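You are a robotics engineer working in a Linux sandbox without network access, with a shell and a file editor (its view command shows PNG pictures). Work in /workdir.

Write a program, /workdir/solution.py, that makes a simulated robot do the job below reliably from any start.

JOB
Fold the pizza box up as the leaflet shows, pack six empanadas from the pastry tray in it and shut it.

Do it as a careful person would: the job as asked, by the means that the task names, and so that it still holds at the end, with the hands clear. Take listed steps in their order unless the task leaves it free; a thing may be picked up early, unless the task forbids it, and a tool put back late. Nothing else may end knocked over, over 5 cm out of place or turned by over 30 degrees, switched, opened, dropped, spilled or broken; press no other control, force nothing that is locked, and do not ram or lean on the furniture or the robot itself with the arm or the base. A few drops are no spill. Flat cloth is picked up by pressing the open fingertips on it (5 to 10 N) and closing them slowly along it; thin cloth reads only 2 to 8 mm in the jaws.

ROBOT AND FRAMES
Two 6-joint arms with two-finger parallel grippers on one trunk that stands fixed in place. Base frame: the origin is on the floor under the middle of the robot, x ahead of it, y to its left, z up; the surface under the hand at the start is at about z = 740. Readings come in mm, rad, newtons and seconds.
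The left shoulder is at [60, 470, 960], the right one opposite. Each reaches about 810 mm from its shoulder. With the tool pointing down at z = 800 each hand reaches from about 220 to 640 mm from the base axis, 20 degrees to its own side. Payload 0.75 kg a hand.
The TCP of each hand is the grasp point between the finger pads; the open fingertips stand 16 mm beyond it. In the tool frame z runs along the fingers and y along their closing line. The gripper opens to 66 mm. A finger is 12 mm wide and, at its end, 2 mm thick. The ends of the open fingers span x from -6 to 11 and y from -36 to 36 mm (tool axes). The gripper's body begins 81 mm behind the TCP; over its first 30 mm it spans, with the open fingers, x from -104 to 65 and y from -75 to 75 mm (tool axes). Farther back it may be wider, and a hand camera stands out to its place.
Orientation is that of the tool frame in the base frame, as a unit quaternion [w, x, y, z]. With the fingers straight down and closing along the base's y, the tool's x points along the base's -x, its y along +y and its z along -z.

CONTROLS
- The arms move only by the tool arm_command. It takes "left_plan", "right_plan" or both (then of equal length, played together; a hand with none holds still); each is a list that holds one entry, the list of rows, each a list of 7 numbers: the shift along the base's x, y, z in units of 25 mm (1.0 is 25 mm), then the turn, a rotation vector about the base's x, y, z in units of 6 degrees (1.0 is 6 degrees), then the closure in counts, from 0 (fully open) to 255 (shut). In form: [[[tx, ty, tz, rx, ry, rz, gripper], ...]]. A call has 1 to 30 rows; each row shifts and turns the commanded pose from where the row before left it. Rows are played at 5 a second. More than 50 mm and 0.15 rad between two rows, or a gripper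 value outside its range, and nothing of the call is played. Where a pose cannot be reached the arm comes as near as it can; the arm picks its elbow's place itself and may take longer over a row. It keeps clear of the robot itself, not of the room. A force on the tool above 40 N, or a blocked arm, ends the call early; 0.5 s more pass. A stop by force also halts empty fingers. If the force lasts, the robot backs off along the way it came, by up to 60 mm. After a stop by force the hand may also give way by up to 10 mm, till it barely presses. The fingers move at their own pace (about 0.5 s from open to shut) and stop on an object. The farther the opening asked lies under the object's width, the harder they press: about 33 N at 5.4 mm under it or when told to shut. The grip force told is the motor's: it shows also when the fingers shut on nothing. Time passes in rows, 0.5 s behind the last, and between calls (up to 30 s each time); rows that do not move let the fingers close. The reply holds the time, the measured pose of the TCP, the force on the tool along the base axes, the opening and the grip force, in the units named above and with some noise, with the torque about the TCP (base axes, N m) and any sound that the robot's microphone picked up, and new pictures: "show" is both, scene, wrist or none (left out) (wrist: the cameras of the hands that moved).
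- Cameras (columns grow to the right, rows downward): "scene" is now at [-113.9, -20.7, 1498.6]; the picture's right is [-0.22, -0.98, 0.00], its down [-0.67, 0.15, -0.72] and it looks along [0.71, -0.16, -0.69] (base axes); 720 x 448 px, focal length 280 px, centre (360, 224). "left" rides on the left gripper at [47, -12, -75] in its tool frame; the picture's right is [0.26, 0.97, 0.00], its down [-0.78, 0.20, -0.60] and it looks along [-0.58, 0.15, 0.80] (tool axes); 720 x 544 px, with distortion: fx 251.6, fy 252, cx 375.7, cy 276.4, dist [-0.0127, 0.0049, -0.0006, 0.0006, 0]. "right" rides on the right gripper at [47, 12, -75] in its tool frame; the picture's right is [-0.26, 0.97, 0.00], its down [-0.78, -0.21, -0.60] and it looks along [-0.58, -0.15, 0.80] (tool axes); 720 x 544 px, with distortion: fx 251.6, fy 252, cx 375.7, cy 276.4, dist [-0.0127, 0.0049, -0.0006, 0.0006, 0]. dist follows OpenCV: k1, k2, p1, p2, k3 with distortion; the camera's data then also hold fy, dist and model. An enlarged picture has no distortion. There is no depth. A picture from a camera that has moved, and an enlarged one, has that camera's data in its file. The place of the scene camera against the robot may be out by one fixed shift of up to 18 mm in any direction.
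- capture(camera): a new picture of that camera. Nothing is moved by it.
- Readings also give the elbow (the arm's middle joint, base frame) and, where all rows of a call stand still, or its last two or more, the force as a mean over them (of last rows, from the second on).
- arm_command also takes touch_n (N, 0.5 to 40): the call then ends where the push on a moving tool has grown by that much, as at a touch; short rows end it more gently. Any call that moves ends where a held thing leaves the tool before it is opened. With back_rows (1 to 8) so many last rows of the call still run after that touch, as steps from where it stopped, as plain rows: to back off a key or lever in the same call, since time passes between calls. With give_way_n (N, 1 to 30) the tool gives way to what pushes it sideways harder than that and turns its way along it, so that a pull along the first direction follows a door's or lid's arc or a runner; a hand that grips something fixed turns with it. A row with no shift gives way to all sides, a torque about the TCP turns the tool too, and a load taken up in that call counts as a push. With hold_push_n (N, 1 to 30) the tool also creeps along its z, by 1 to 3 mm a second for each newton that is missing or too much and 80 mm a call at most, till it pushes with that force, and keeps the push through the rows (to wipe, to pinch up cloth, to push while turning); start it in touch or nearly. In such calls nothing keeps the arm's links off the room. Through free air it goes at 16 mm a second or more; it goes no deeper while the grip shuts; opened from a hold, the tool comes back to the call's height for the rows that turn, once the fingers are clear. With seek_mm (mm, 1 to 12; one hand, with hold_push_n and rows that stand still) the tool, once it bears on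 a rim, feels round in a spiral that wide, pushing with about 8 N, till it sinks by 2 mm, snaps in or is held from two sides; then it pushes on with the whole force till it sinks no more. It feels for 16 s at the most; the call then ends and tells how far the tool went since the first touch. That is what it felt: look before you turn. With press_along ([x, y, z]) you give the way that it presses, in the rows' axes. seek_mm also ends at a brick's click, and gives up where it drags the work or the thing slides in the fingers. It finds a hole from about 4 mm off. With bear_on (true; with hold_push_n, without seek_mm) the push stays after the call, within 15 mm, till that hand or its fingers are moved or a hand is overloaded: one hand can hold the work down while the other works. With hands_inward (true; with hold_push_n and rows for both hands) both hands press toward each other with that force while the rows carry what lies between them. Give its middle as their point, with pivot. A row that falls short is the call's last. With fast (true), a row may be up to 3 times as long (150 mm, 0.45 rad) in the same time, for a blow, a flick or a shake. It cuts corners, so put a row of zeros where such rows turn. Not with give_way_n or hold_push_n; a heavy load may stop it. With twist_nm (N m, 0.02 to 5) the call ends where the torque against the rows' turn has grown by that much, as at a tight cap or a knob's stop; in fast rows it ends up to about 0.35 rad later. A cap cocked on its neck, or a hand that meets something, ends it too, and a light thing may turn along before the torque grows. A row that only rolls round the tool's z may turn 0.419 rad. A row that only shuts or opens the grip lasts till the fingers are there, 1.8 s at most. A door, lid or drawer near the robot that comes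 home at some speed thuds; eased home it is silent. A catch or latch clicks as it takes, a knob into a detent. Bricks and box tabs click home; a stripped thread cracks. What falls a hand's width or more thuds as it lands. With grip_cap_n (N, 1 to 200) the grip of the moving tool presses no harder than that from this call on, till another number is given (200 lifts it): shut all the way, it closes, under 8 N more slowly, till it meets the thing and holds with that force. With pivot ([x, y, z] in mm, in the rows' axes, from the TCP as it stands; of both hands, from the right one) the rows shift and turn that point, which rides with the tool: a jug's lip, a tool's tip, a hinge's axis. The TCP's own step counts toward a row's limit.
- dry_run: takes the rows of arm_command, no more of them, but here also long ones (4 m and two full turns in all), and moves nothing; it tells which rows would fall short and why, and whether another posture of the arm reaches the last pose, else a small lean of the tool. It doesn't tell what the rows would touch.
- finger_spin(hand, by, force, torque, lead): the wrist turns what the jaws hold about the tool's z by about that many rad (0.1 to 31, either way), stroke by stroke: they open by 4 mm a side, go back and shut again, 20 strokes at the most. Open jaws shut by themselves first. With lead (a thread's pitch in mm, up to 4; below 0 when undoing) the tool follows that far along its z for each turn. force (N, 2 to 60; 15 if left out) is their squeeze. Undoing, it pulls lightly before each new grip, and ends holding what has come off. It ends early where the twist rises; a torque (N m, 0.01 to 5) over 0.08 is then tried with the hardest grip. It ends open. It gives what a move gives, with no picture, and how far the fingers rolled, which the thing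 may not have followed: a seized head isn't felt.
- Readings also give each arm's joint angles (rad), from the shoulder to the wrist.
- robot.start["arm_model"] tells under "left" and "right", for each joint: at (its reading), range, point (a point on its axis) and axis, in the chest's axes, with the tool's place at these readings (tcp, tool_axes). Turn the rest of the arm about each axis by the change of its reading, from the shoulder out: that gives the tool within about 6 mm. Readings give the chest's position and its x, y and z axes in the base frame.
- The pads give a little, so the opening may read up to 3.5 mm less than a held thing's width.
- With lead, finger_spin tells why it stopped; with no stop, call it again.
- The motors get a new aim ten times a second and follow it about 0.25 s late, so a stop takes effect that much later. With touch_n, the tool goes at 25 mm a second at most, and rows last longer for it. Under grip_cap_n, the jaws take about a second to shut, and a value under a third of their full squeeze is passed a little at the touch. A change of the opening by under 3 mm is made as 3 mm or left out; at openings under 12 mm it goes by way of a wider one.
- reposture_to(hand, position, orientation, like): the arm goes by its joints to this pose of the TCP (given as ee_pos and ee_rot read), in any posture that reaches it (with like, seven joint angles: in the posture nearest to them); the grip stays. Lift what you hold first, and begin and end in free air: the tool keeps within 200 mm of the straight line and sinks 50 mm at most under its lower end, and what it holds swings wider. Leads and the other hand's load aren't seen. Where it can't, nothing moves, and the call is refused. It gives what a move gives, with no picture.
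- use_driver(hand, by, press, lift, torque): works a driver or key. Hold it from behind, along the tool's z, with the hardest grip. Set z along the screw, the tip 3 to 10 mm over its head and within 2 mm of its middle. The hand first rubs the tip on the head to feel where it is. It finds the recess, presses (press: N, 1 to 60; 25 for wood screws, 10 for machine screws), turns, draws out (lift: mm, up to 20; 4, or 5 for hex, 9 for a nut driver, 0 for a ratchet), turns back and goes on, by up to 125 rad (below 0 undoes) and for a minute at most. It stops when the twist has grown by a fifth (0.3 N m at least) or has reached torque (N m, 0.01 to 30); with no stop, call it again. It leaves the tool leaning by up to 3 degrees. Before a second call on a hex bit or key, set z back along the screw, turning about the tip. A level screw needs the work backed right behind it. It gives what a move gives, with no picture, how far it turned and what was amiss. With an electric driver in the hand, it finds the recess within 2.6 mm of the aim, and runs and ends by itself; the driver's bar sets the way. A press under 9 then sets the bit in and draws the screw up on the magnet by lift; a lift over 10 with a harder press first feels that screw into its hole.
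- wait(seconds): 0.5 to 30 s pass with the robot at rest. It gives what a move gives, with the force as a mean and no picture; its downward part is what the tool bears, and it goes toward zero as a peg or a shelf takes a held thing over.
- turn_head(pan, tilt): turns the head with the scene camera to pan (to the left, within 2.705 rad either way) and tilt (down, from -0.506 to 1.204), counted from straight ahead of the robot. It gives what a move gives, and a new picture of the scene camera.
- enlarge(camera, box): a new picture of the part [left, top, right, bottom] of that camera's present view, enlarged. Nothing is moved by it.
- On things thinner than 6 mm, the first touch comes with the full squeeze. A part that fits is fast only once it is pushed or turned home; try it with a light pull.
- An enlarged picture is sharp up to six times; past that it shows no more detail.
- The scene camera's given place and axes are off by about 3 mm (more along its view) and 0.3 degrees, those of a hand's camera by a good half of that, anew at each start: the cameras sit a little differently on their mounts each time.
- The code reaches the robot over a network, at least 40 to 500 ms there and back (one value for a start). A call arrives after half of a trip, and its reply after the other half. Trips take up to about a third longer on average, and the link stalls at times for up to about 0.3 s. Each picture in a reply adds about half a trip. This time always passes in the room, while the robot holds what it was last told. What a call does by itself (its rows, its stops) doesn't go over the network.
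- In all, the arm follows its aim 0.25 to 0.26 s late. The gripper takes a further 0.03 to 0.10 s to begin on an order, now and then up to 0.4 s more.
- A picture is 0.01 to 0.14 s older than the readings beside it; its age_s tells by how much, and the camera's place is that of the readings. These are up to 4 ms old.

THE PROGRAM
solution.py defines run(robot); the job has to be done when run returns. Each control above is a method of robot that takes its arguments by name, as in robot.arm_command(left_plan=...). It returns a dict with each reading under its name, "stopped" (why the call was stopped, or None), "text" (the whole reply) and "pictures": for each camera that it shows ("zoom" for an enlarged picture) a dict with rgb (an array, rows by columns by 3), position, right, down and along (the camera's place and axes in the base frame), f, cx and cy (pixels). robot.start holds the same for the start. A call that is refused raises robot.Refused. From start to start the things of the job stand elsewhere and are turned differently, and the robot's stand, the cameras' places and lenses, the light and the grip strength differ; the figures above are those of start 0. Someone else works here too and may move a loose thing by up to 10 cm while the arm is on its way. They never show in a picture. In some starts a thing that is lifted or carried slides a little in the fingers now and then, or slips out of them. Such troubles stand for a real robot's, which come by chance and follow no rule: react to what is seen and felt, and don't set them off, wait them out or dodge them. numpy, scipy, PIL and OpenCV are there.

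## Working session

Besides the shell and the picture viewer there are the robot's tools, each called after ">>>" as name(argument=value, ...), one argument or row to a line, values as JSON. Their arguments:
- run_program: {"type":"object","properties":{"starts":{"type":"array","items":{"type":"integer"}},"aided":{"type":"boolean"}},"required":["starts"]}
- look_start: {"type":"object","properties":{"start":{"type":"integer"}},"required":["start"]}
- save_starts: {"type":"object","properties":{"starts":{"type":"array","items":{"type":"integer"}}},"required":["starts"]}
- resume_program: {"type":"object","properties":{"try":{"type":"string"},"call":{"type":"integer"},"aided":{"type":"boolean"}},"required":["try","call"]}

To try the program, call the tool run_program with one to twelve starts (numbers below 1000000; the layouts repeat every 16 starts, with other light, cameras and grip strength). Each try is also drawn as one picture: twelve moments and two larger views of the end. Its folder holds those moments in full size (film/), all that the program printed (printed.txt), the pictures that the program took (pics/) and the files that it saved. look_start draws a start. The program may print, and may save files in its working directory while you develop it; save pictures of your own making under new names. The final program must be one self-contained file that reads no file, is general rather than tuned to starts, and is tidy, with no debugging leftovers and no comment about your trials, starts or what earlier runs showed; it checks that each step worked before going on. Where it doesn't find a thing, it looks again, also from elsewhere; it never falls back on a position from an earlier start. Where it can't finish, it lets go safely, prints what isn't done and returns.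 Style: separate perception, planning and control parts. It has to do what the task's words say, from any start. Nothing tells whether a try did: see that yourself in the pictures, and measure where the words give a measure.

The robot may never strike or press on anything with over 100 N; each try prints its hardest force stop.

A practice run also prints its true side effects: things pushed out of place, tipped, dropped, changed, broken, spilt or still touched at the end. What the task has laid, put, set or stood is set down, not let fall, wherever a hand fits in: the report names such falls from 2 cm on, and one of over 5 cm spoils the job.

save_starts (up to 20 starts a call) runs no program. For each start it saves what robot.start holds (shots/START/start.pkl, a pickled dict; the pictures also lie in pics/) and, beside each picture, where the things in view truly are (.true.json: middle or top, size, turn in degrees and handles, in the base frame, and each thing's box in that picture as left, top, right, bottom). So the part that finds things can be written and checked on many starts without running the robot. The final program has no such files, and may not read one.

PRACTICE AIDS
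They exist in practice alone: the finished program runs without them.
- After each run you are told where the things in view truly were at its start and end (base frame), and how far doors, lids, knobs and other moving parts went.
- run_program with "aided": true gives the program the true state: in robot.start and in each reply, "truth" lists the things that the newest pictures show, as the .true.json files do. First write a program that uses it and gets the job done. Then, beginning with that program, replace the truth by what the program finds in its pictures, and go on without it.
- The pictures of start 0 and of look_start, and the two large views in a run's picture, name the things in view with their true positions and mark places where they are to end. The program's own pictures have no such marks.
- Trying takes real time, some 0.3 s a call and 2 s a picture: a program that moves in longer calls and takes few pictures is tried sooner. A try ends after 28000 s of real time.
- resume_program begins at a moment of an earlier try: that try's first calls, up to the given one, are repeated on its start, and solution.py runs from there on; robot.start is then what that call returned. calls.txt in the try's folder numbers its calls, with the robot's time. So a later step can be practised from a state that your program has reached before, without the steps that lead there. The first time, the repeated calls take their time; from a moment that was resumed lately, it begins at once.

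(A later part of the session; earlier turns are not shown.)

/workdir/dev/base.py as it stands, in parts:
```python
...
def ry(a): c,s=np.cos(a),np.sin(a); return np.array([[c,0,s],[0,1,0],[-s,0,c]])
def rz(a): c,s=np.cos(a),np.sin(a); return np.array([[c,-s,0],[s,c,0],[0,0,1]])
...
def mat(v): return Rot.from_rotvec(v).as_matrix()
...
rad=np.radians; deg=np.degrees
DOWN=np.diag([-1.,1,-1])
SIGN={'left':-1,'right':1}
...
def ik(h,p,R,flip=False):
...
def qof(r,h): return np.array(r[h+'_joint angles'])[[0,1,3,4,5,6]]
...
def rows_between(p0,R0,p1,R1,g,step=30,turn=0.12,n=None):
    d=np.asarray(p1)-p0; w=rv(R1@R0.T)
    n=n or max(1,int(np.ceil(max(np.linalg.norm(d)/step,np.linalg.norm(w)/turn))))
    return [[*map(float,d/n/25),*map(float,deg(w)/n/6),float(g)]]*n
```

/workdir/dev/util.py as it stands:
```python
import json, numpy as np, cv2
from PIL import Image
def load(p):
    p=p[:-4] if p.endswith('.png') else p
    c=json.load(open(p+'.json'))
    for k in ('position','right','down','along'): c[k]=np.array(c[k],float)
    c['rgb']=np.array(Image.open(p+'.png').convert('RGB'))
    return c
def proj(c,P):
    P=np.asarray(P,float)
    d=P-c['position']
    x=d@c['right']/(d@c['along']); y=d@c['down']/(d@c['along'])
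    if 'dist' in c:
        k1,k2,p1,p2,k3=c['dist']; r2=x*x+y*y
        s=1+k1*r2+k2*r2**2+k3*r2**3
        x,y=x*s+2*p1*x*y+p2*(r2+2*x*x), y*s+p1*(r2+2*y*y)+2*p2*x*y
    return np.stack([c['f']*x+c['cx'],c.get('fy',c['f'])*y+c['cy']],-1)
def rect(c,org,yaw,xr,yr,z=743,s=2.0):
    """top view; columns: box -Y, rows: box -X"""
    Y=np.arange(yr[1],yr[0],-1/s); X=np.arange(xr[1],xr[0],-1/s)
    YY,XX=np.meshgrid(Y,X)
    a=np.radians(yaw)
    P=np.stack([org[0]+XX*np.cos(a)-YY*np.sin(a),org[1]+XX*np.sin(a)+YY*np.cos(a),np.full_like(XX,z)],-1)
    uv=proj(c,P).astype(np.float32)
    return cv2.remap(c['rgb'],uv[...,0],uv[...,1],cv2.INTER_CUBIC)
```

```bash
cd /workdir; head -29 runs/003_start0/printed.txt; ls runs/003_start0 runs/003_start0/pics | head -50 | tr '\n' ' '; cat > dev/sheet.py <<'E'
import sys,glob
from PIL import Image, ImageDraw
def sheet(files,out,cols=4,w=400,crop=None):
    ims=[Image.open(f).convert('RGB') for f in files]
    if crop: ims=[i.crop(crop) for i in ims]
    hs=[int(i.height*w/i.width) for i in ims]; h=max(hs)
    W=Image.new('RGB',(cols*w,h*((len(ims)+cols-1)//cols)))
    for k,(i,f) in enumerate(zip(ims,files)):
        i=i.resize((w,hs[k]),Image.LANCZOS); ImageDraw.Draw(i).text((3,3),f.split('/')[-1][:-4],fill=(255,255,0))
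        W.paste(i,((k%cols)*w,(k//cols)*h))
    W.save(out)
if __name__=='__main__':
    cols,w=int(sys.argv[1]),int(sys.argv[2]); sheet(sys.argv[3:],'v/s.png',cols,w)
E
python3 dev/sheet.py 4 360 $(ls runs/003_start0/pics/*right.png | tail -16)
```

```text
hold 1.0 [273.0, -98.1, 1066.8] [-0.003, -0.001, 1.0, -0.006] [365.1, 203.3, 980.8]
hold 2.0 [273.0, -98.1, 1066.8] [-0.003, -0.001, 1.0, -0.006] [365.1, 203.3, 980.8]
hold 3.1 [272.9, -98.1, 1066.8] [-0.003, -0.001, 1.0, -0.006] [365.1, 203.3, 980.8]
hold 4.1 [272.9, -98.1, 1066.8] [-0.003, -0.001, 1.0, -0.006] [365.1, 203.3, 980.8]
x+1 4.9 [273.0, -98.2, 1066.8] [-0.003, -0.001, 1.0, -0.006]
x+1 5.8 [273.3, -98.4, 1066.8] [-0.003, -0.001, 1.0, -0.006]
x+1 6.6 [273.9, -97.9, 1068.0] [-0.002, -0.001, 1.0, -0.004]
x+1 7.4 [274.7, -98.3, 1068.0] [-0.002, -0.001, 1.0, -0.004]
x+1 8.2 [275.7, -98.3, 1069.3] [-0.001, -0.001, 1.0, -0.004]
x+1 9.1 [277.0, -97.9, 1069.4] [-0.002, -0.001, 1.0, -0.004]
x-1 9.9 [277.0, -97.8, 1069.4] [-0.002, -0.001, 1.0, -0.004]
x-1 10.7 [277.0, -97.8, 1069.4] [-0.002, -0.001, 1.0, -0.004]
x-1 11.5 [276.9, -97.7, 1069.5] [-0.002, -0.001, 1.0, -0.004]
x-1 12.4 [276.5, -97.4, 1069.6] [-0.002, -0.001, 1.0, -0.004]
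x-1 13.2 [275.3, -97.2, 1068.4] [-0.003, -0.001, 1.0, -0.005]
x-1 14.0 [274.1, -97.8, 1067.1] [-0.004, -0.001, 1.0, -0.007]
z-1 14.8 [274.1, -97.8, 1067.0] [-0.004, -0.001, 1.0, -0.007]
z-1 15.7 [274.1, -97.7, 1065.7] [-0.004, -0.001, 1.0, -0.007]
z-1 16.5 [274.0, -97.7, 1064.5] [-0.004, -0.001, 1.0, -0.008]
z-1 17.3 [274.2, -97.8, 1063.9] [-0.004, -0.001, 1.0, -0.008]
z-1 18.2 [274.0, -97.6, 1061.6] [-0.004, -0.001, 1.0, -0.009]
z-1 19.0 [274.1, -97.7, 1060.8] [-0.004, -0.001, 1.0, -0.009]
z+1 19.9 [274.1, -97.7, 1060.7] [-0.004, -0.001, 1.0, -0.009]
z+1 20.7 [274.1, -97.7, 1060.7] [-0.004, -0.001, 1.0, -0.009]
z+1 21.5 [273.8, -98.1, 1060.7] [-0.005, -0.001, 1.0, -0.01]
z+1 22.3 [273.4, -98.1, 1061.7] [-0.005, -0.001, 1.0, -0.01]
z+1 23.2 [273.4, -98.1, 1061.8] [-0.005, -0.001, 1.0, -0.01]
z+1 24.0 [273.0, -98.5, 1062.6] [-0.006, -0.001, 1.0, -0.011]
[ 300. -250.  900.] 0 0 0 err [-3.7 -1.5  0.5] [-0.34  0.69 -0.11] dq [ 0.12 -0.32  0.26  0.29  0.83  0.  ] fk [-0.41 -0.21  0.21] F [3.3, 4.2, -0.7] None
runs/003_start0: calls.txt film film.png log.pkl pics printed.txt solution.py  runs/003_start0/pics: 000_left.json 000_left.png 000_right.json 000_right.png 000_scene.json 000_scene.png 033_right.json 033_right.png 034_right.json 034_right.png 036_right.json 036_right.png 037_right.json 037_right.png 039_right.json 039_right.png 040_right.json 040_right.png 041_right.json 041_right.png 043_right.json 043_right.png 044_right.json 044_right.png 046_right.json 046_right.png 047_right.json 047_right.png 049_right.json 049_right.png 050_right.json 050_right.png 052_right.json 052_right.png 053_right.json 053_right.png 055_right.json 055_right.png 
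```

View /workdir/v/s.png

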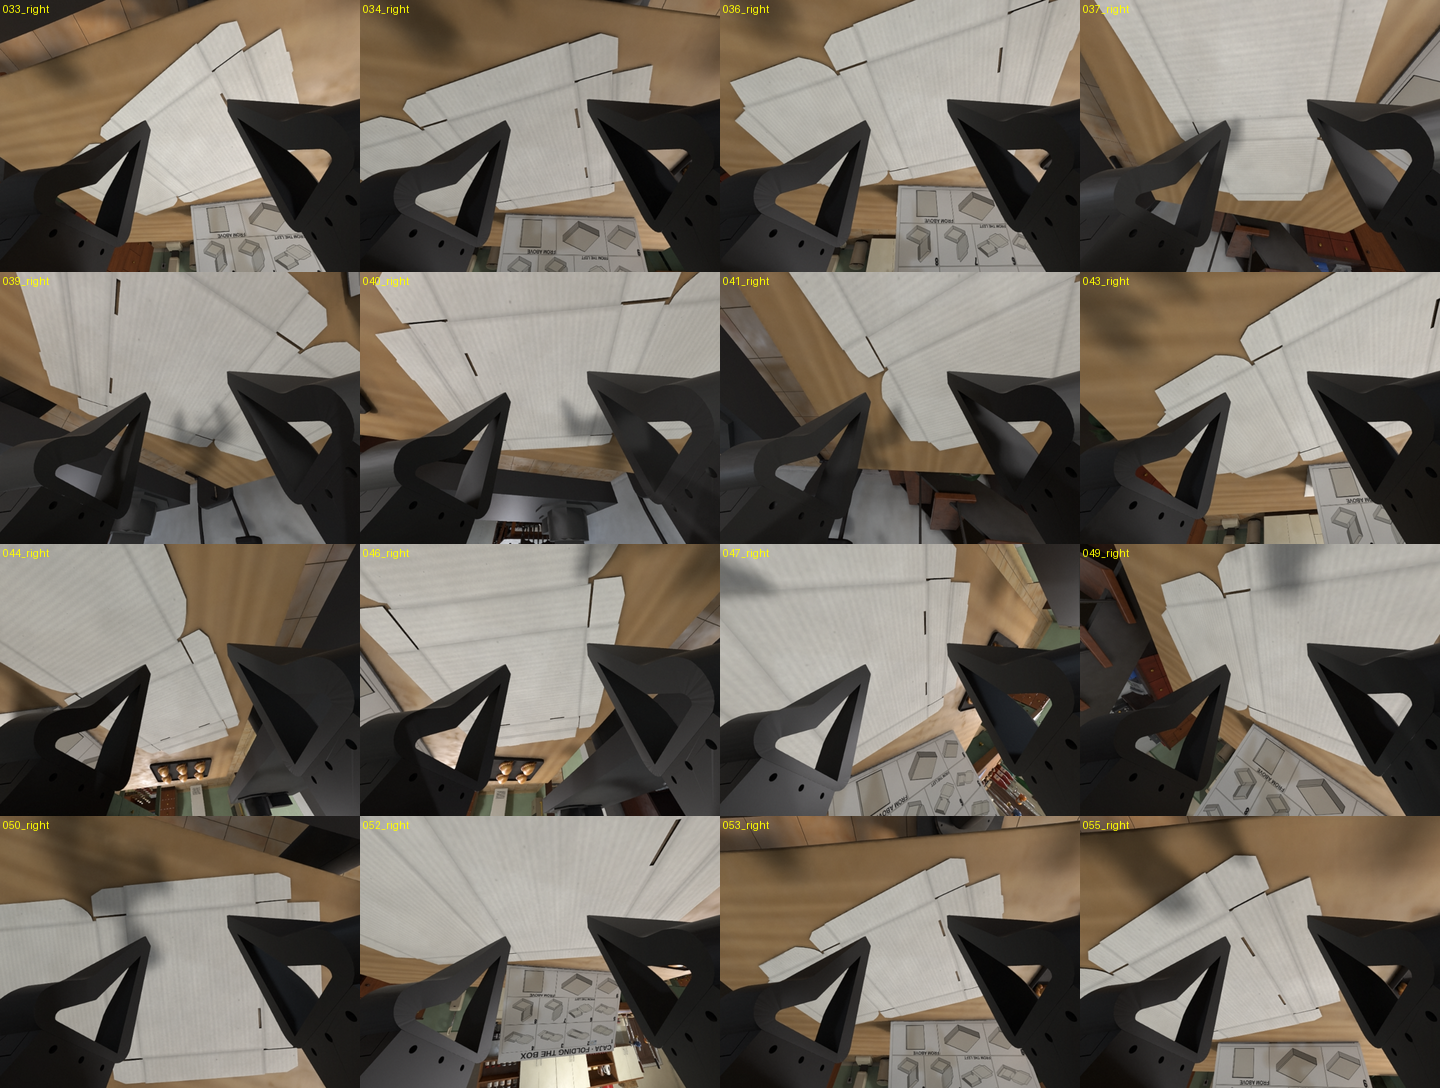

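```bash
cd /workdir; cat > dev/g1.py <<'E'
import json,pickle,numpy as np,collections
np.set_printoptions(precision=1,suppress=True)
S=[]
for s in range(16):
    T={}
    for c in ['scene','left','right']:
        for t in json.load(open(f'shots/{s}/pics/000_{c}.true.json'))['things']:
            T.setdefault(t['name'],t)
    S.append(T)
log=pickle.load(open('runs/003_start0/log.pkl','rb'))
for k,r,_ in log:
    for t in r['truth']: S[0].setdefault(t['name'],t)
pts=[]
for T in S:
    d={}
    for n,t in T.items():
        if n.startswith('pizza box'):
            for k in ('centre','pivot'):
                if k in t: d[n,k]=np.array(t[k][:2])
            if 'handles' in t: d[n,'h']=np.array(t['handles'][0][:2])
    pts.append(d)
pose=[(np.array(T['pizza box']['centre'][:2]),np.radians(T['pizza box']['yaw']+180)) for T in S]
for it in range(10):
    M=collections.defaultdict(list)
    for d,(c,a) in zip(pts,pose):
        R=np.array([[np.cos(a),-np.sin(a)],[np.sin(a),np.cos(a)]])
        for k,p in d.items(): M[k].append(R.T@(p-c))
    m={k:np.mean(v,0) for k,v in M.items()}
    for i,d in enumerate(pts):
        A=np.array([m[k] for k in d]);B=np.array([d[k] for k in d])
        if len(A)<4: continue
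        a0,b0=A.mean(0),B.mean(0);H=(A-a0).T@(B-b0);a=np.arctan2(H[0,1]-H[1,0],H[0,0]+H[1,1])
        R=np.array([[np.cos(a),-np.sin(a)],[np.sin(a),np.cos(a)]]);pose[i]=(b0-R@a0,a)
for k in sorted(m): print(k,m[k],len(M[k]))
print([(c,round(np.degrees(a),2)) for c,a in pose])
E
python3 dev/g1.py
```

```text
('pizza box', 'centre') [0.1 0. ] 16
('pizza box back wall', 'centre') [   0.5 -136.4] 5
('pizza box back wall', 'pivot') [   0.4 -111.6] 5
('pizza box front wall', 'centre') [ -0.3 136.2] 16
('pizza box front wall', 'pivot') [ -0.2 111.7] 16
('pizza box inner wall', 'centre') [ -0.4 191.5] 16
('pizza box inner wall', 'h') [ -0.6 207.8] 16
('pizza box inner wall', 'pivot') [ -0.4 167.4] 16
('pizza box leaflet', 'centre') [363.9  63.8] 1
('pizza box left back ear', 'centre') [ 151.1 -135.3] 3
('pizza box left back ear', 'h') [ 141.3 -155.9] 3
('pizza box left back ear', 'pivot') [ 152.1 -107.5] 3
('pizza box left front ear', 'centre') [150.5 137.9] 15
('pizza box left front ear', 'h') [140.8 160.7] 15
('pizza box left front ear', 'pivot') [151.4 108.6] 15
('pizza box left lid wing', 'centre') [ 142.  -269.8] 1
('pizza box left lid wing', 'h') [ 155.7 -281.5] 1
('pizza box left lid wing', 'pivot') [ 122.9 -266.6] 1
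('pizza box left side', 'centre') [151.4   0.5] 13
('pizza box left side', 'pivot') [126.6   0.3] 13
('pizza box lid', 'centre') [   0.3 -267.3] 1
('pizza box lid', 'pivot') [   0.2 -159.9] 1
('pizza box lid flap', 'centre') [   1.4 -394.3] 1
('pizza box lid flap', 'h') [   1.1 -406. ] 1
('pizza box lid flap', 'pivot') [   0.8 -373.7] 1
('pizza box right back ear', 'centre') [-150.3 -136. ] 4
('pizza box right back ear', 'h') [-146.3 -156.9] 4
('pizza box right back ear', 'pivot') [-151.3 -108.4] 4
('pizza box right front ear', 'centre') [-151.2  137.2] 12
('pizza box right front ear', 'h') [-147.2  159.9] 12
('pizza box right front ear', 'pivot') [-152.   107.7] 12
('pizza box right lid wing', 'centre') [-140.8 -271.4] 1
('pizza box right lid wing', 'h') [-154.6 -282.2] 1
('pizza box right lid wing', 'pivot') [-120.9 -267.4] 1
('pizza box right side', 'centre') [-151.2   -0.5] 14
('pizza box right side', 'pivot') [-126.5   -0.3] 14
('pizza box wall top', 'centre') [ -0.4 164.3] 16
('pizza box wall top', 'pivot') [ -0.4 160.7] 16
[(array([ 444.9, -273. ]), np.float64(21.24)), (array([ 455.4, -302.7]), np.float64(-0.02)), (array([ 301.7, -254.7]), np.float64(4.12)), (array([ 447.1, -328.2]), np.float64(2.16)), (array([ 472.5, -325.5]), np.float64(11.08)), (array([ 396.7, -354.2]), np.float64(-0.23)), (array([ 402.4, -372.3]), np.float64(1.8)), (array([ 409. , -211.1]), np.float64(-7.78)), (array([ 360.7, -352.7]), np.float64(1.89)), (array([ 373.3, -313.8]), np.float64(-8.06)), (array([ 466. , -323.2]), np.float64(16.59)), (array([ 484.3, -329.8]), np.float64(-3.52)), (array([ 319.9, -305.3]), np.float64(9.19)), (array([ 311. , -311.3]), np.float64(3.72)), (array([ 383.2, -276.4]), np.float64(-6.83)), (array([ 367.9, -259.5]), np.float64(-12.26))]
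```

View /workdir/runs/003_start0/pics/040_right.png

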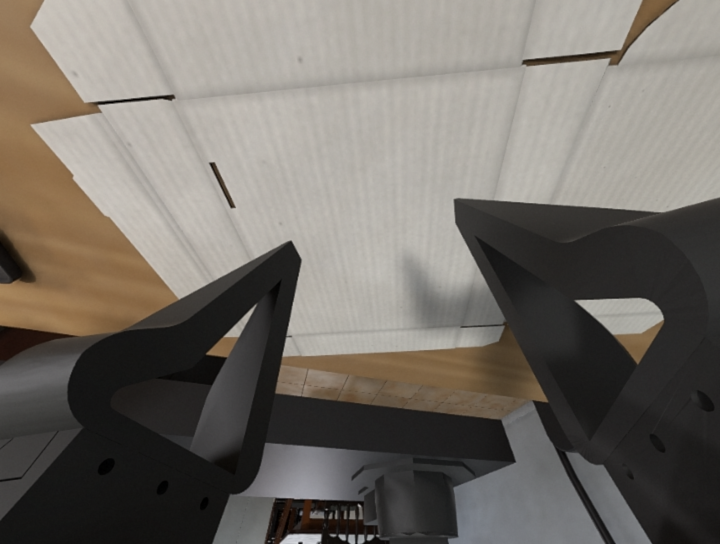

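```bash
cd /workdir; cat > dev/flat.py <<'E'
from util import *
from base import *
from scipy.ndimage import map_coordinates
from scipy.optimize import least_squares
# half outline (X>0), from front to back
HALF=[(0,214.5),(55,214.5),(57,217.5),(86,217.5),(88,214.5),(122,214.5),(124.5,167.5),(124.5,161),(128,161),(128,111.6),(131,108),(131,167),(164,167),(174,147),(174,108),(176,108),(176,-108),(174,-108),(174,-144),(164,-163),(131,-163),(131,-108),(128,-111.6),(128,-161),(123,-161),(123,-167),(130,-174),(144,-188),(162,-212),(162,-353),(123,-368),(123,-374),(118,-374),(107,-415),(0,-415)]
SLOT=[(53,102.5),(53,107),(90,107),(90,102.5)]
def segs(HALF=HALF,SLOT=SLOT):
    S=[]
    H=np.array(HALF,float); Q=np.array(SLOT+SLOT[:1],float)
    for P,sg,off in ((H,1,0),(Q,-1,100)):
        for i in range(len(P)-1):
            a,b=P[i],P[i+1]; t=(b-a)/np.linalg.norm(b-a); n=sg*np.array([-t[1],t[0]])
            for m in (1,-1): S.append((off+i,a*[m,1],b*[m,1],n*[m,1]))
    return S
def samples(S,step=4):
    P=[];N=[];I=[]
    for i,a,b,n in S:
        L=np.linalg.norm(b-a)
        if L<8: continue
        for t in np.linspace(2/L,1-2/L,max(2,int(L/step))): P.append(a+t*(b-a));N.append(n);I.append((i,t))
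    P=np.c_[P,np.full(len(P),3.)];N=np.c_[N,np.zeros(len(N))]
    return P,N,np.array(I)
def moved(c,x):
    d=dict(c); R=mat(x[3:6]); d['position']=c['position']+x[:3]
    for k in ('right','down','along'): d[k]=R@c[k]
    return d
def darkmask(rgb):
    g=rgb.max(2); m=(g<85).astype(np.uint8)
    m=cv2.morphologyEx(m,cv2.MORPH_OPEN,np.ones((9,9),np.uint8))
    return cv2.dilate(m,np.ones((9,9),np.uint8))>0
def fit(c,org,yaw,S=None,ranges=(30,20,10,5,3,3),x=None):
    P,N,I=samples(S or segs()); Rb=rz(rad(yaw)); Pw=P@Rb.T+[org[0],org[1],740]; Nw=N@Rb.T
    rgb=c['rgb'].astype(float); B=rgb[...,2]; h,w=B.shape; mask=darkmask(c['rgb'])
    x=np.zeros(6) if x is None else x
    for rg in ranges:
        d=moved(c,x); u=proj(d,Pw); T=np.cross(Nw,[0,0,1]); t=proj(d,Pw+T*.5)-u; t/=np.linalg.norm(t,axis=1)[:,None]
        n=np.c_[t[:,1],-t[:,0]]; sc=np.sum((proj(d,Pw+Nw)-u)*n,1); n*=np.sign(sc)[:,None]; sc=abs(sc)
        ok=((Pw-d['position'])@d['along']>20)&(u[:,0]>3)&(u[:,0]<w-4)&(u[:,1]>3)&(u[:,1]<h-4)
        inner=(I[:,0]>=100)|np.isin(I[:,0],[8,10,20,22])
        if rg>10: ok&=~inner
        s=np.arange(-rg-1,rg+1.01,.5); q=u[:,None]+s[None,:,None]*n[:,None]
        pr=map_coordinates(B,[q[...,1],q[...,0]],order=1,mode='nearest'); mk=map_coordinates(mask.astype(float),[q[...,1],q[...,0]],order=0,cval=1)
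        g=pr[:,:-2]-pr[:,2:]; g[mk[:,1:-1]>0]=0; ss=s[1:-1]
        k=np.argmax(g[:,1:-1],1)+1; r=np.arange(len(k)); g0,g1,g2=g[r,k-1],g[r,k],g[r,k+1]
        off=ss[k]+.5*.5*(g0-g2)/np.minimum(g0-2*g1+g2,-1e-6); ok&=(g1>18)&(g0>0)&(g2>0)
        tgt=u+off[:,None]*n
        f=lambda x:np.r_[np.sum((proj(moved(c,x),Pw[ok])-tgt[ok])*n[ok],1),x[:3]/30,x[3:]/0.2]
        x=least_squares(f,x,loss='cauchy',f_scale=max(.5,rg/6),x_scale=[1,1,1,.005,.005,.005]).x
    res=-f(x)[:-6]
    return x,res,I[ok],sc[ok],tgt[ok]
if __name__=='__main__':
    import glob,sys
    log=pickle.load(open('runs/003_start0/log.pkl','rb'))[28:]
    fs=sorted(glob.glob('runs/003_start0/pics/*right.png'))[1:]
    al=[]
    for f,(k,r,_) in zip(fs,log):
        c=load(f); x,res,I,sc,t=fit(c,(444.9,-273),21.24)
        p,R=pose(r,'right'); dp=c['position']+x[:3]+mat(x[3:])@(p-c['position'])-p
        print(f[-13:],'dTCP',dp,'drot',deg(x[3:]),'tool',deg(R.T@x[3:]),len(res),round(np.median(abs(res)),2),qof(r,'right'))
        al.append(np.c_[I,res/sc,sc])
    al=np.vstack(al)
    for i in np.unique(al[:,0]):
        a=al[(al[:,0]==i)&(al[:,3]>.6)]
        if len(a)>4: print(int(i),len(a),np.median(a[a[:,1]<.5,2]).round(2),np.median(a[a[:,1]>=.5,2]).round(2),end=' | ')
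E
python3 dev/flat.py 2>&1 | grep -v Warn
```

```text
033_right.png dTCP [ 0.75 -3.96  1.23] drot [-1.04  2.87  0.73] tool [ 1.05  2.86 -0.73] 348 0.21 [0.74 0.03 2.09 0.01 1.03 0.74]
034_right.png dTCP [-0.19 -4.39 -0.3 ] drot [-0.95  2.47  0.59] tool [ 0.04  2.66 -0.54] 367 0.28 [0.73 0.11 2.16 0.02 0.85 0.37]
036_right.png dTCP [-1.82 -1.23  1.08] drot [0.21 3.06 1.03] tool [-1.23  2.83 -0.98] 342 0.42 [ 0.33  0.12  1.96  0.02  1.07 -0.04]
037_right.png dTCP [ 2.07 -3.67  1.13] drot [0.07 3.26 0.64] tool [ 2.78  1.69 -0.64] 210 0.13 [ 0.37  0.47  1.5  -0.    1.16  1.42]
039_right.png dTCP [ 4.68 -4.03  0.19] drot [-0.48  3.77  1.01] tool [ 3.02 -2.28 -1.1 ] 298 0.22 [ 0.47  0.55  1.37 -0.02  1.23  2.57]
040_right.png dTCP [ 4.4  -4.17 -0.08] drot [-0.35  3.87  0.87] tool [ 1.66 -3.49 -0.98] 235 0.26 [ 0.45  0.67  1.21 -0.02  1.29  3.05]
041_right.png dTCP [-3.14  4.34 -2.47] drot [0.05 2.61 1.14] tool [ 2.56  0.48 -1.16] 151 0.18 [ 0.05  0.23  1.89 -0.01  1.04  1.45]
043_right.png dTCP [-0.16 -0.53  0.99] drot [1.29 3.18 1.01] tool [-1.79  2.94 -0.99] 280 0.43 [ 0.04  0.09  2.09  0.02  0.99 -0.14]
044_right.png dTCP [-4.65  2.38 -1.26] drot [1.68 2.64 0.54] tool [-2.32 -2.09 -0.59] 334 0.2 [-0.09  0.09  2.08  0.    1.02 -1.84]
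046_right.png dTCP [-4.24 -1.5   1.06] drot [0.62 2.76 0.61] tool [-2.09 -1.89 -0.64] 277 0.24 [ 0.18  0.28  1.9   0.    1.   -1.91]
047_right.png dTCP [-0.97  1.15  6.74] drot [2.1  1.76 1.3 ] tool [-2.77  1.02 -0.7 ] 224 0.18 [ 0.19  0.33  1.99  0.62  1.05 -0.71]
049_right.png dTCP [  1.19 -15.15   2.19] drot [-1.34  2.57 -0.35] tool [-0.12  2.71 -1.08] 269 0.33 [ 0.72  0.34  1.91 -0.51  1.15  0.46]
050_right.png dTCP [ 0.92 -2.24  7.35] drot [0.77 3.47 0.74] tool [-1.78  2.74 -1.58] 313 0.32 [ 0.44  0.55  1.55  0.06  1.57 -0.1 ]
052_right.png dTCP [ 3.76 -6.03 -4.61] drot [-1.77  2.57 -0.23] tool [ 0.24  3.12 -0.13] 139 0.12 [ 0.5   0.06  2.37 -0.27  0.23  0.21]
053_right.png dTCP [ 1.01 -4.56  1.83] drot [-1.06  2.95  0.84] tool [ 0.51  3.09 -0.84] 446 0.31 [ 0.75 -0.01  2.13  0.01  1.03  0.56]
055_right.png dTCP [ 2.22 -5.56  0.92] drot [-1.55  2.32  0.53] tool [ 1.11  2.56 -0.51] 318 0.26 [0.94 0.34 1.93 0.01 0.87 0.75]
0 104 0.03 -0.03 | 2 39 -0.05 -0.24 | 4 70 -0.19 -0.23 | 5 103 -0.29 -0.09 | 8 137 0.77 0.59 | 10 159 0.53 0.46 | 11 88 0.89 0.94 | 12 33 0.49 0.49 | 13 71 0.17 0.09 | 15 542 0.0 -0.01 | 17 124 0.14 0.19 | 18 60 0.26 0.47 | 19 103 0.21 0.14 | 20 180 0.41 0.46 | 22 166 -0.49 -0.39 | 25 27 0.21 3.44 | 26 28 3.87 4.57 | 27 64 3.57 1.76 | 28 268 0.55 0.09 | 29 20 -0.35 -0.36 | 32 47 -1.54 -2.02 | 33 17 0.32 0.19 | 101 133 0.08 0.06 | 103 141 -0.0 0.04 | 
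```

```bash
cd /workdir; cat > dev/c1.py <<'E'
from flat import *
import glob
log=pickle.load(open('runs/003_start0/log.pkl','rb'))[28:]
fs=sorted(glob.glob('runs/003_start0/pics/*right.png'))[1:]
for f,(k,r,_) in zip(fs,log):
    c=load(f); x,res,I,sc,t=fit(c,(444.9,-273),21.24)
    p,R=pose(r,'right'); pt=c['position']+x[:3]+mat(x[3:])@(p-c['position']); Rt=mat(x[3:])@R
    q=ik('right',p,R)
    print(f[-13:-10],deg(ik('right',pt,Rt)-q),q, R.T@(c['position']-p))
E
python3 dev/c1.py 2>&1 | grep -v Warn
```

```text
033 [-1.28  1.22 -1.75  1.2   3.39 -2.59] [0.74 0.03 2.09 0.   1.03 0.74] [ 46.34  11.65 -75.92]
034 [-1.13  0.93 -1.2   1.13  2.81 -2.38] [0.73 0.11 2.16 0.02 0.85 0.37] [ 46.31  11.97 -75.83]
036 [-0.72  1.26 -1.87  1.18  3.52 -2.21] [ 0.32  0.12  1.96  0.02  1.07 -0.03] [ 46.5   11.93 -75.96]
037 [-1.01  1.96 -3.52  1.25  4.59 -2.1 ] [ 0.37  0.47  1.5  -0.01  1.16  1.42] [ 46.18  11.88 -75.81]
039 [-1.14  2.94 -5.09  1.22  5.72 -2.6 ] [ 0.47  0.55  1.37 -0.02  1.23  2.57] [ 46.32  11.85 -75.83]
040 [-1.09  3.33 -5.95  1.25  6.25 -2.38] [ 0.44  0.67  1.21 -0.02  1.29  3.05] [ 46.31  11.86 -75.41]
041 [ 0.6   1.27 -1.28  0.2   2.61 -0.66] [ 0.05  0.23  1.89 -0.01  1.04  1.45] [ 46.55  11.75 -75.94]
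043 [-0.89  1.72 -2.41  1.45  3.9  -2.61] [ 0.05  0.09  2.09  0.02  0.99 -0.14] [ 46.7   11.9  -76.05]
044 [-0.49  1.01 -0.91  1.54  2.72 -1.86] [-0.09  0.09  2.08  0.    1.02 -1.84] [ 46.56  11.86 -76.03]
046 [-0.65  0.67 -1.17  1.16  3.13 -1.89] [ 0.18  0.28  1.9   0.    1.   -1.91] [ 46.4   11.85 -75.73]
047 [-0.78  0.56 -1.41  1.04  3.63 -1.42] [ 0.19  0.32  1.99  0.62  1.05 -0.71] [ 46.35  11.79 -75.57]
049 [-2.13 -0.1  -0.14  0.69  1.82 -3.32] [ 0.72  0.34  1.91 -0.51  1.15  0.46] [ 46.41  11.9  -75.68]
050 [-0.91  1.25 -2.62  0.98  4.36 -2.23] [ 0.44  0.55  1.55  0.06  1.57 -0.1 ] [ 46.12  11.86 -75.87]
052 [-1.17  1.47 -2.12  3.72  3.57 -4.81] [ 0.5   0.06  2.37 -0.27  0.22  0.21] [ 46.36  11.88 -75.93]
053 [-1.47  1.18 -1.78  1.25  3.53 -2.91] [ 0.75 -0.01  2.13  0.01  1.03  0.56] [ 46.76  12.13 -76.05]
055 [-1.22  0.81 -1.52  1.07  3.38 -2.38] [0.94 0.34 1.93 0.01 0.87 0.75] [ 46.5   11.68 -75.89]
```

```bash
cd /workdir; cat > dev/harness.py <<'E'
def proj(c,P):
    P=np.asarray(P,float); d=P-c['position']
    x=d@c['right']/(d@c['along']); y=d@c['down']/(d@c['along'])
    if 'dist' in c:
        k1,k2,p1,p2,k3=c['dist']; r2=x*x+y*y
        s=1+k1*r2+k2*r2**2+k3*r2**3
        x,y=x*s+2*p1*x*y+p2*(r2+2*x*x), y*s+p1*(r2+2*y*y)+2*p2*x*y
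    return np.stack([c['f']*x+c['cx'],c.get('fy',c['f'])*y+c['cy']],-1)
def counts(gap): return float(np.clip(255*(1-gap/66.),0,255))
class H:
    def __init__(s,robot):
        s.robot=robot; s.r=robot.start; s.log=[]
        s.cmd={h:pose(s.r,h) for h in SIGN}; s.gap={h:66. for h in SIGN}
        s.corr={h:(np.zeros(3),np.eye(3)) for h in SIGN}; s.T={}; s.upd(s.r)
    def upd(s,r):
        for t in r.get('truth',[]): s.T[t['name'].replace('pizza box ','')]=t
    def call(s,name='arm_command',**k):
        r=getattr(s.robot,name)(**k)
        if 'right_ee_pos' in r: s.r=r
        s.upd(r); s.log.append((name,k,{a:b for a,b in r.items() if a!='pictures'},{a:{x:y for x,y in b.items() if x!='rgb'} for a,b in r['pictures'].items()}))
        if r.get('stopped'): print('STOP',r['stopped'])
        return r
    def save(s): pickle.dump(s.log,open('log.pkl','wb'))
    def true(s,h):
        p,R=pose(s.r,h); dp,dR=s.corr[h]; return p+dp,dR@R
    def go(s,h,way,step=30,turn=0.12,hold=1,**k):
        """way: list of (p,R,gap[,n]) true poses"""
        dp,dR=s.corr[h]; rows=[]; p0,R0=s.cmd[h]; g0=s.gap[h]
        for w in way:
            p,R,g=w[:3]; p=np.asarray(p,float)-dp; R=dR.T@R
            rr=rows_between(p0,R0,p,R,0,step,turn,w[3] if len(w)>3 else None)
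            rows+=[r[:6]+[counts(g0+(g-g0)*(i+1)/len(rr))] for i,r in enumerate(rr)]; p0,R0,g0=p,R,g
        rows+=[[0]*6+[counts(g0)]]*hold
        show=k.pop('show',None)
        for i in range(0,len(rows),30):
            kk=dict(k); 
            if show and i+30>=len(rows): kk['show']=show
            r=s.call(**{h+'_plan':[rows[i:i+30]]},**kk)
            if r['stopped']: s.cmd[h]=pose(r,h); s.gap[h]=g0; return r
        s.cmd[h]=(p0,R0); s.gap[h]=g0
        return r
    def box(s):
        t=s.T['pizza box']; c=np.array(t['centre']); c[2]=740
        return c,t['yaw']+180
    def calib(s,h,org=None,yaw=None):
        c=s.call('capture',camera=h)['pictures'][h]
        if org is None: org,yaw=s.box()
        x,res,*_=fit(c,org,yaw); p,R=pose(s.r,h)
        s.corr[h]=(c['position']+x[:3]+mat(x[3:])@(p-c['position'])-p,mat(x[3:]))
        print('calib',s.corr[h][0],deg(x[3:]),len(res),np.median(abs(res)).round(2))
    def angles(s,r=None):
        r=r or s.r
        ab=lambda n:''.join(w[0] for w in n.split()[2:])
        return ' '.join(f"{ab(t['name'])}={t['now']:.0f}" for t in r.get('truth',[]) if 'now' in t and abs(t['now'])>.5)+' '+' '.join(f"box{t['centre']},{t['yaw']},t{t['tilt']}" for t in r.get('truth',[]) if t['name']=='pizza box')
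    def zoom(s,P,half=80):
        c=s.robot.start['pictures']['scene'] if 'scene' in s.robot.start['pictures'] else s.scene
        u=proj(c,np.array(P,float)); w=half*c['f']/((np.array(P)-c['position'])@c['along'])
        return s.call('enlarge',camera='scene',box=[int(u[0]-1.6*w),int(u[1]-w),int(u[0]+1.6*w),int(u[1]+w)])
E
cat > dev/mk.sh <<'E'
#!/bin/bash
# mk.sh exp.py
cd /workdir
( cat dev/base.py; sed -n '3,/^if __name__/p' dev/flat.py | head -n -1; cat dev/harness.py; cat dev/$1 ) > solution.py
python3 -m py_compile solution.py
E
chmod +x dev/mk.sh
cat > dev/e2.py <<'E'
def run(robot):
    S=H(robot); h='right'
    org,yaw=np.array([444.9,-273,740]),21.24; B=rz(rad(yaw)); W=lambda x,y,z:org+B@[x,y,z]
    def tool(A,roll,gap):
        # A: inner fingertip in box frame; roll>0 raises the outer finger
        R=B@ry(rad(roll))@rz(rad(90))@DOWN   # tool y = -X(box)
        return W(*A)+R@[0,gap/2,-16],R,gap
    def rep(n):
        p,R=S.true(h); g=S.r['right_finger_gap']
        a=B.T@(p+R@[0,-g/2,16]-org); b=B.T@(p+R@[0,g/2,16]-org)
        print(n,'A',a,'B',b,'gap',g,S.r['right_finger_force'],'F',B.T@S.r['right_force'],S.angles())
    print(robot.dry_run(right_plan=[[[0,0,-1,0,0,0,0]]])['text'])
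    S.go(h,[tool((-113,0,80),-3,66)]); S.calib(h,org,yaw); rep('hover')
    S.go(h,[tool((-113,0,30),-3,66)]); S.calib(h,org,yaw); rep('hover')
    for z in (20,10,5,0,-5,-10,-15):
        S.go(h,[tool((-113,0,z),-3,66)],hold=3); rep(f'z{z}')
    S.calib(h,org,yaw); rep('pressed')
    for g in (62,58):
        S.go(h,[tool((-113,0,-15),-3,g)],hold=3,grip_cap_n=10); rep(f'g{g}')
    for roll in (2,7,15,25,35):
        S.go(h,[tool((-113,0,-15),roll,56)],hold=2,turn=0.03,show='wrist'); rep(f'roll{roll}')
    S.zoom(W(-150,0,20),100)
    S.go(h,[tool((-113,0,-15),35,66)],hold=3,show='wrist'); rep('open')
    S.go(h,[tool((-113,0,80),35,66)],hold=3,show='wrist'); rep('up')
    S.save()
E
dev/mk.sh e2.py
```

```text
(no output)
```

>>> run_program(
  starts=[0],
  aided=true,
)

```text
start 0: the program ran to its end; ended at 33 s after 23 calls; force stops 7, the hardest at 59 N; side effects: none; picture: runs/004_start0/film.png
truly, at the start (base frame, mm): pizza box middle [445.0, -273.0, 741.0], turned -159.0 degrees; empanada middle [450.0, 221.0, 758.0], turned -95.0 degrees; pizza box inside top [445.0, -274.0, 743.0], turned -159.0 degrees; empanada middle [360.0, 110.0, 758.0], turned -96.0 degrees; empanada middle [443.0, 105.0, 758.0], turned -90.0 degrees; empanada middle [367.0, 226.0, 758.0], turned -89.0 degrees; empanada middle [526.0, 100.0, 758.0], turned -97.0 degrees; empanada middle [533.0, 216.0, 758.0], turned -91.0 degrees; pastry tray middle [447.0, 163.0, 746.0], turned -93.0 degrees; pizza box right front ear middle [254.0, -200.0, 741.0], turned to 0.0 degrees (shut 90.0, open 0.0); pizza box inner wall middle [375.0, -95.0, 741.0], turned to 0.0 degrees (shut 90.0, open 0.0); pizza box wall top middle [385.0, -120.0, 741.0], turned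 to -0.0 degrees (shut 90.0, open 0.0); pizza box front wall middle [395.0, -146.0, 741.0], turned to -0.0 degrees (shut 90.0, open 0.0); pizza box right side middle [304.0, -328.0, 741.0], turned to 0.0 degrees (shut 90.0, open 0.0); pizza box left front ear middle [535.0, -90.0, 741.0], turned to 0.0 degrees (shut 90.0, open 0.0)
truly, at the end (base frame, mm): pizza box middle [467.0, -260.0, 741.0], turned -157.0 degrees; empanada middle [450.0, 221.0, 758.0], turned -95.0 degrees; pizza box inside top [467.0, -262.0, 743.0], turned -157.0 degrees; empanada middle [360.0, 110.0, 758.0], turned -96.0 degrees; empanada middle [443.0, 105.0, 758.0], turned -90.0 degrees; empanada middle [367.0, 226.0, 758.0], turned -89.0 degrees; empanada middle [526.0, 100.0, 758.0], turned -97.0 degrees; empanada middle [533.0, 216.0, 758.0], turned -91.0 degrees; pizza box right side middle [327.0, -319.0, 742.0], turned to 1.0 degrees (shut 90.0, open 0.0); pizza box right back ear middle [380.0, -444.0, 742.0], turned to 0.1 degrees (shut 90.0, open 0.0); pizza box right front ear middle [274.0, -192.0, 742.0], turned to 0.0 degrees (shut 90.0, open 0.0); pizza box back wall middle [520.0, -386.0, 742.0], turned to 0.0 degrees (shut 90.0, open 0.0); pizza box front wall middle [414.0, -134.0, 742.0], turned to 0.0 degrees (shut 90.0, open 0.0); pizza box wall top middle [403.0, -109.0, 742.0], turned to -0.0 degrees (shut 90.0, open 0.0); pastry tray middle [447.0, 163.0, 746.0], turned -93.0 degrees; pizza box inner wall middle [393.0, -84.0, 742.0], turned to -0.0 degrees (shut 90.0, open 0.0)
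truly, parts that move: pizza box right front ear turns from 90 (shut) to 0 (open) degrees: 0 at the start, 0 to 0 on the way, 0 at the end; pizza box inner wall turns from 90 (shut) to 0 (open) degrees: 0 at the start, 0 to 0 on the way, -0 at the end; pizza box wall top turns from 90 (shut) to 0 (open) degrees: -0 at the start, -0 to -0 on the way, -0 at the end; pizza box front wall turns from 90 (shut) to 0 (open) degrees: -0 at the start, -0 to -0 on the way, 0 at the end; pizza box right side turns from 90 (shut) to 0 (open) degrees: 0 at the start, 0 to 1.8 on the way, 1 at the end; pizza box left front ear turns from 90 (shut) to 0 (open) degrees: 0 at the start, 0 to 0 on the way, 0 at the end; pizza box right back ear turns from 90 (shut) to 0 (open) degrees: 0 at the start, 0 to 0.1 on the way, 0.1 at the end; pizza box back wall turns from 90 (shut) to 0 (open) degrees: -0 at the start, -0 to -0 on the way, 0 at the end
16.88] B [-177.95    7.83    6.24] gap 65.9 0.1 F [-6.07 -0.43 36.9 ]  box[448.0, -272.0, 742.0],-159.0,t0
STOP stopped in row 2 (right hand): the force on the tool passed its limit at 49 N (the readings are from after the stop); the commanded pose is now the measured one
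g62 A [-110.17    7.01   16.6 ] B [-174.08    6.11    7.94] gap 64.5 4.4 F [-9.31  0.61 27.8 ] rs=2 box[450.0, -270.0, 741.0],-158.0,t0
STOP stopped in row 3 (right hand): the force on the tool passed its limit at 51 N (the readings are from after the stop); the commanded pose is now the measured one
g58 A [-103.66    6.61   17.12] B [-165.78    5.88    7.3 ] gap 62.9 7.9 F [0.1  0.82 9.7 ]  box[457.0, -266.0, 741.0],-158.0,t0
STOP stopped in row 6 (right hand): the force on the tool passed its limit at 46 N (the readings are from after the stop); the commanded pose is now the measured one
roll2 A [-106.62    5.88   16.35] B [-161.98    5.22   11.2 ] gap 55.6 0.2 F [ 1.39 -0.    2.8 ] rs=1 box[461.0, -264.0, 741.0],-158.0,t0
STOP stopped in row 7 (right hand): the force on the tool passed its limit at 43 N (the readings are from after the stop); the commanded pose is now the measured one
roll7 A [-103.87    4.75   15.09] B [-158.66    4.36   14.92] gap 54.8 0.0 F [ 0.54  0.01 10.2 ] rs=1 box[463.0, -262.0, 741.0],-157.0,t0
STOP stopped in row 9 (right hand): the force on the tool passed its limit at 40 N (the readings are from after the stop); the commanded pose is now the measured one
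roll15 A [-103.67    3.78   13.22] B [-156.98    3.89   21.8 ] gap 54.0 0.0 F [-0.13 -0.06 10.  ] rs=1 box[463.0, -262.0, 741.0],-157.0,t0
STOP stopped in row 12 (right hand): the force on the tool passed its limit at 40 N (the readings are from after the stop); the commanded pose is now the measured one
roll25 A [-102.82    3.05   10.81] B [-152.82    3.47   30.4 ] gap 53.7 0.0 F [-2.56  0.03 13.  ] rs=1 box[463.0, -262.0, 741.0],-157.0,t0
roll35 A [-103.09    2.65    8.03] B [-147.27    2.49   35.65] gap 52.1 0.0 F [-5.49 -0.33 35.7 ] rs=1 box[463.0, -262.0, 741.0],-157.0,t0
STOP stopped in row 2 (right hand): the force on the tool passed its limit at 59 N (the readings are from after the stop); the commanded pose is now the measured one
open A [-102.69    1.95    9.05] B [-155.94    1.77   44.54] gap 64.0 0.0 F [-0.96 -0.27 12.1 ] rs=1 box[464.0, -261.0, 741.0],-157.0,t0
up A [-109.92    1.83   70.93] B [-164.17    1.82  108.34] gap 65.9 0.1 F [ 4.02  1.23 -3.2 ] rs=1 box[467.0, -260.0, 741.0],-157.0,t0
```

```bash
cd /workdir; d=$(ls -d runs/* | tail -1); cat $d/printed.txt; python3 dev/sheet.py 4 360 $(ls $d/pics/*.png | tail -n +4)
```

```text
every row is in reach
calib [-0.98 -5.17 -0.47] [-0.43  2.89  0.51] 189 0.19
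hover A [-116.78   -5.04   86.58] B [-182.66   -5.84   87.7 ] gap 65.9 0.1 F [1.65 0.11 2.1 ]  box[445.0, -273.0, 741.0],-159.0,t0
calib [ 0.14 -6.19 -0.54] [-0.77  2.84  0.36] 182 0.28
hover A [-111.41   -4.06   37.51] B [-177.27   -3.65   35.43] gap 65.9 0.0 F [1.72 0.3  2.8 ]  box[445.0, -273.0, 741.0],-159.0,t0
z20 A [-111.96   -2.45   28.11] B [-177.83   -2.04   26.03] gap 65.9 0.1 F [ 1.71 -0.02  2.  ]  box[445.0, -273.0, 741.0],-159.0,t0
z10 A [-112.9    -2.09   18.31] B [-178.76   -1.68   16.23] gap 65.9 0.1 F [ 1.47 -0.36  2.2 ]  box[445.0, -273.0, 741.0],-159.0,t0
z5 A [-113.02   -2.14   12.91] B [-178.89   -1.73   10.83] gap 65.9 0.0 F [ 1.49 -0.04  2.8 ]  box[445.0, -273.0, 741.0],-159.0,t0
z0 A [-113.67   -1.44    7.11] B [-179.54   -1.1     5.22] gap 65.9 0.0 F [0.94 0.49 2.2 ]  box[445.0, -273.0, 741.0],-159.0,t0
z-5 A [-113.48   -1.33    3.3 ] B [-179.05   -0.81    1.23] gap 65.6 0.0 F [-2.28 -0.62 10.6 ]  box[445.0, -273.0, 741.0],-159.0,t0
z-10 A [-112.68   -1.47    3.14] B [-177.44   -0.89    0.8 ] gap 64.8 0.1 F [-8.31 -0.95 23.1 ]  box[446.0, -273.0, 741.0],-159.0,t0
z-15 A [-109.59   -0.8     3.15] B [-175.41   -0.38    0.01] gap 65.9 0.1 F [-6.07 -0.43 36.9 ]  box[448.0, -272.0, 742.0],-159.0,t0
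calib [-7.94  1.45  9.2 ] [-2.9  -5.02  0.67] 96 0.48
pressed A [-112.92    8.47   16.88] B [-177.95    7.83    6.24] gap 65.9 0.1 F [-6.07 -0.43 36.9 ]  box[448.0, -272.0, 742.0],-159.0,t0
STOP stopped in row 2 (right hand): the force on the tool passed its limit at 49 N (the readings are from after the stop); the commanded pose is now the measured one
g62 A [-110.17    7.01   16.6 ] B [-174.08    6.11    7.94] gap 64.5 4.4 F [-9.31  0.61 27.8 ] rs=2 box[450.0, -270.0, 741.0],-158.0,t0
STOP stopped in row 3 (right hand): the force on the tool passed its limit at 51 N (the readings are from after the stop); the commanded pose is now the measured one
g58 A [-103.66    6.61   17.12] B [-165.78    5.88    7.3 ] gap 62.9 7.9 F [0.1  0.82 9.7 ]  box[457.0, -266.0, 741.0],-158.0,t0
STOP stopped in row 6 (right hand): the force on the tool passed its limit at 46 N (the readings are from after the stop); the commanded pose is now the measured one
roll2 A [-106.62    5.88   16.35] B [-161.98    5.22   11.2 ] gap 55.6 0.2 F [ 1.39 -0.    2.8 ] rs=1 box[461.0, -264.0, 741.0],-158.0,t0
STOP stopped in row 7 (right hand): the force on the tool passed its limit at 43 N (the readings are from after the stop); the commanded pose is now the measured one
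roll7 A [-103.87    4.75   15.09] B [-158.66    4.36   14.92] gap 54.8 0.0 F [ 0.54  0.01 10.2 ] rs=1 box[463.0, -262.0, 741.0],-157.0,t0
STOP stopped in row 9 (right hand): the force on the tool passed its limit at 40 N (the readings are from after the stop); the commanded pose is now the measured one
roll15 A [-103.67    3.78   13.22] B [-156.98    3.89   21.8 ] gap 54.0 0.0 F [-0.13 -0.06 10.  ] rs=1 box[463.0, -262.0, 741.0],-157.0,t0
STOP stopped in row 12 (right hand): the force on the tool passed its limit at 40 N (the readings are from after the stop); the commanded pose is now the measured one
roll25 A [-102.82    3.05   10.81] B [-152.82    3.47   30.4 ] gap 53.7 0.0 F [-2.56  0.03 13.  ] rs=1 box[463.0, -262.0, 741.0],-157.0,t0
roll35 A [-103.09    2.65    8.03] B [-147.27    2.49   35.65] gap 52.1 0.0 F [-5.49 -0.33 35.7 ] rs=1 box[463.0, -262.0, 741.0],-157.0,t0
STOP stopped in row 2 (right hand): the force on the tool passed its limit at 59 N (the readings are from after the stop); the commanded pose is now the measured one
open A [-102.69    1.95    9.05] B [-155.94    1.77   44.54] gap 64.0 0.0 F [-0.96 -0.27 12.1 ] rs=1 box[464.0, -261.0, 741.0],-157.0,t0
up A [-109.92    1.83   70.93] B [-164.17    1.82  108.34] gap 65.9 0.1 F [ 4.02  1.23 -3.2 ] rs=1 box[467.0, -260.0, 741.0],-157.0,t0
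```

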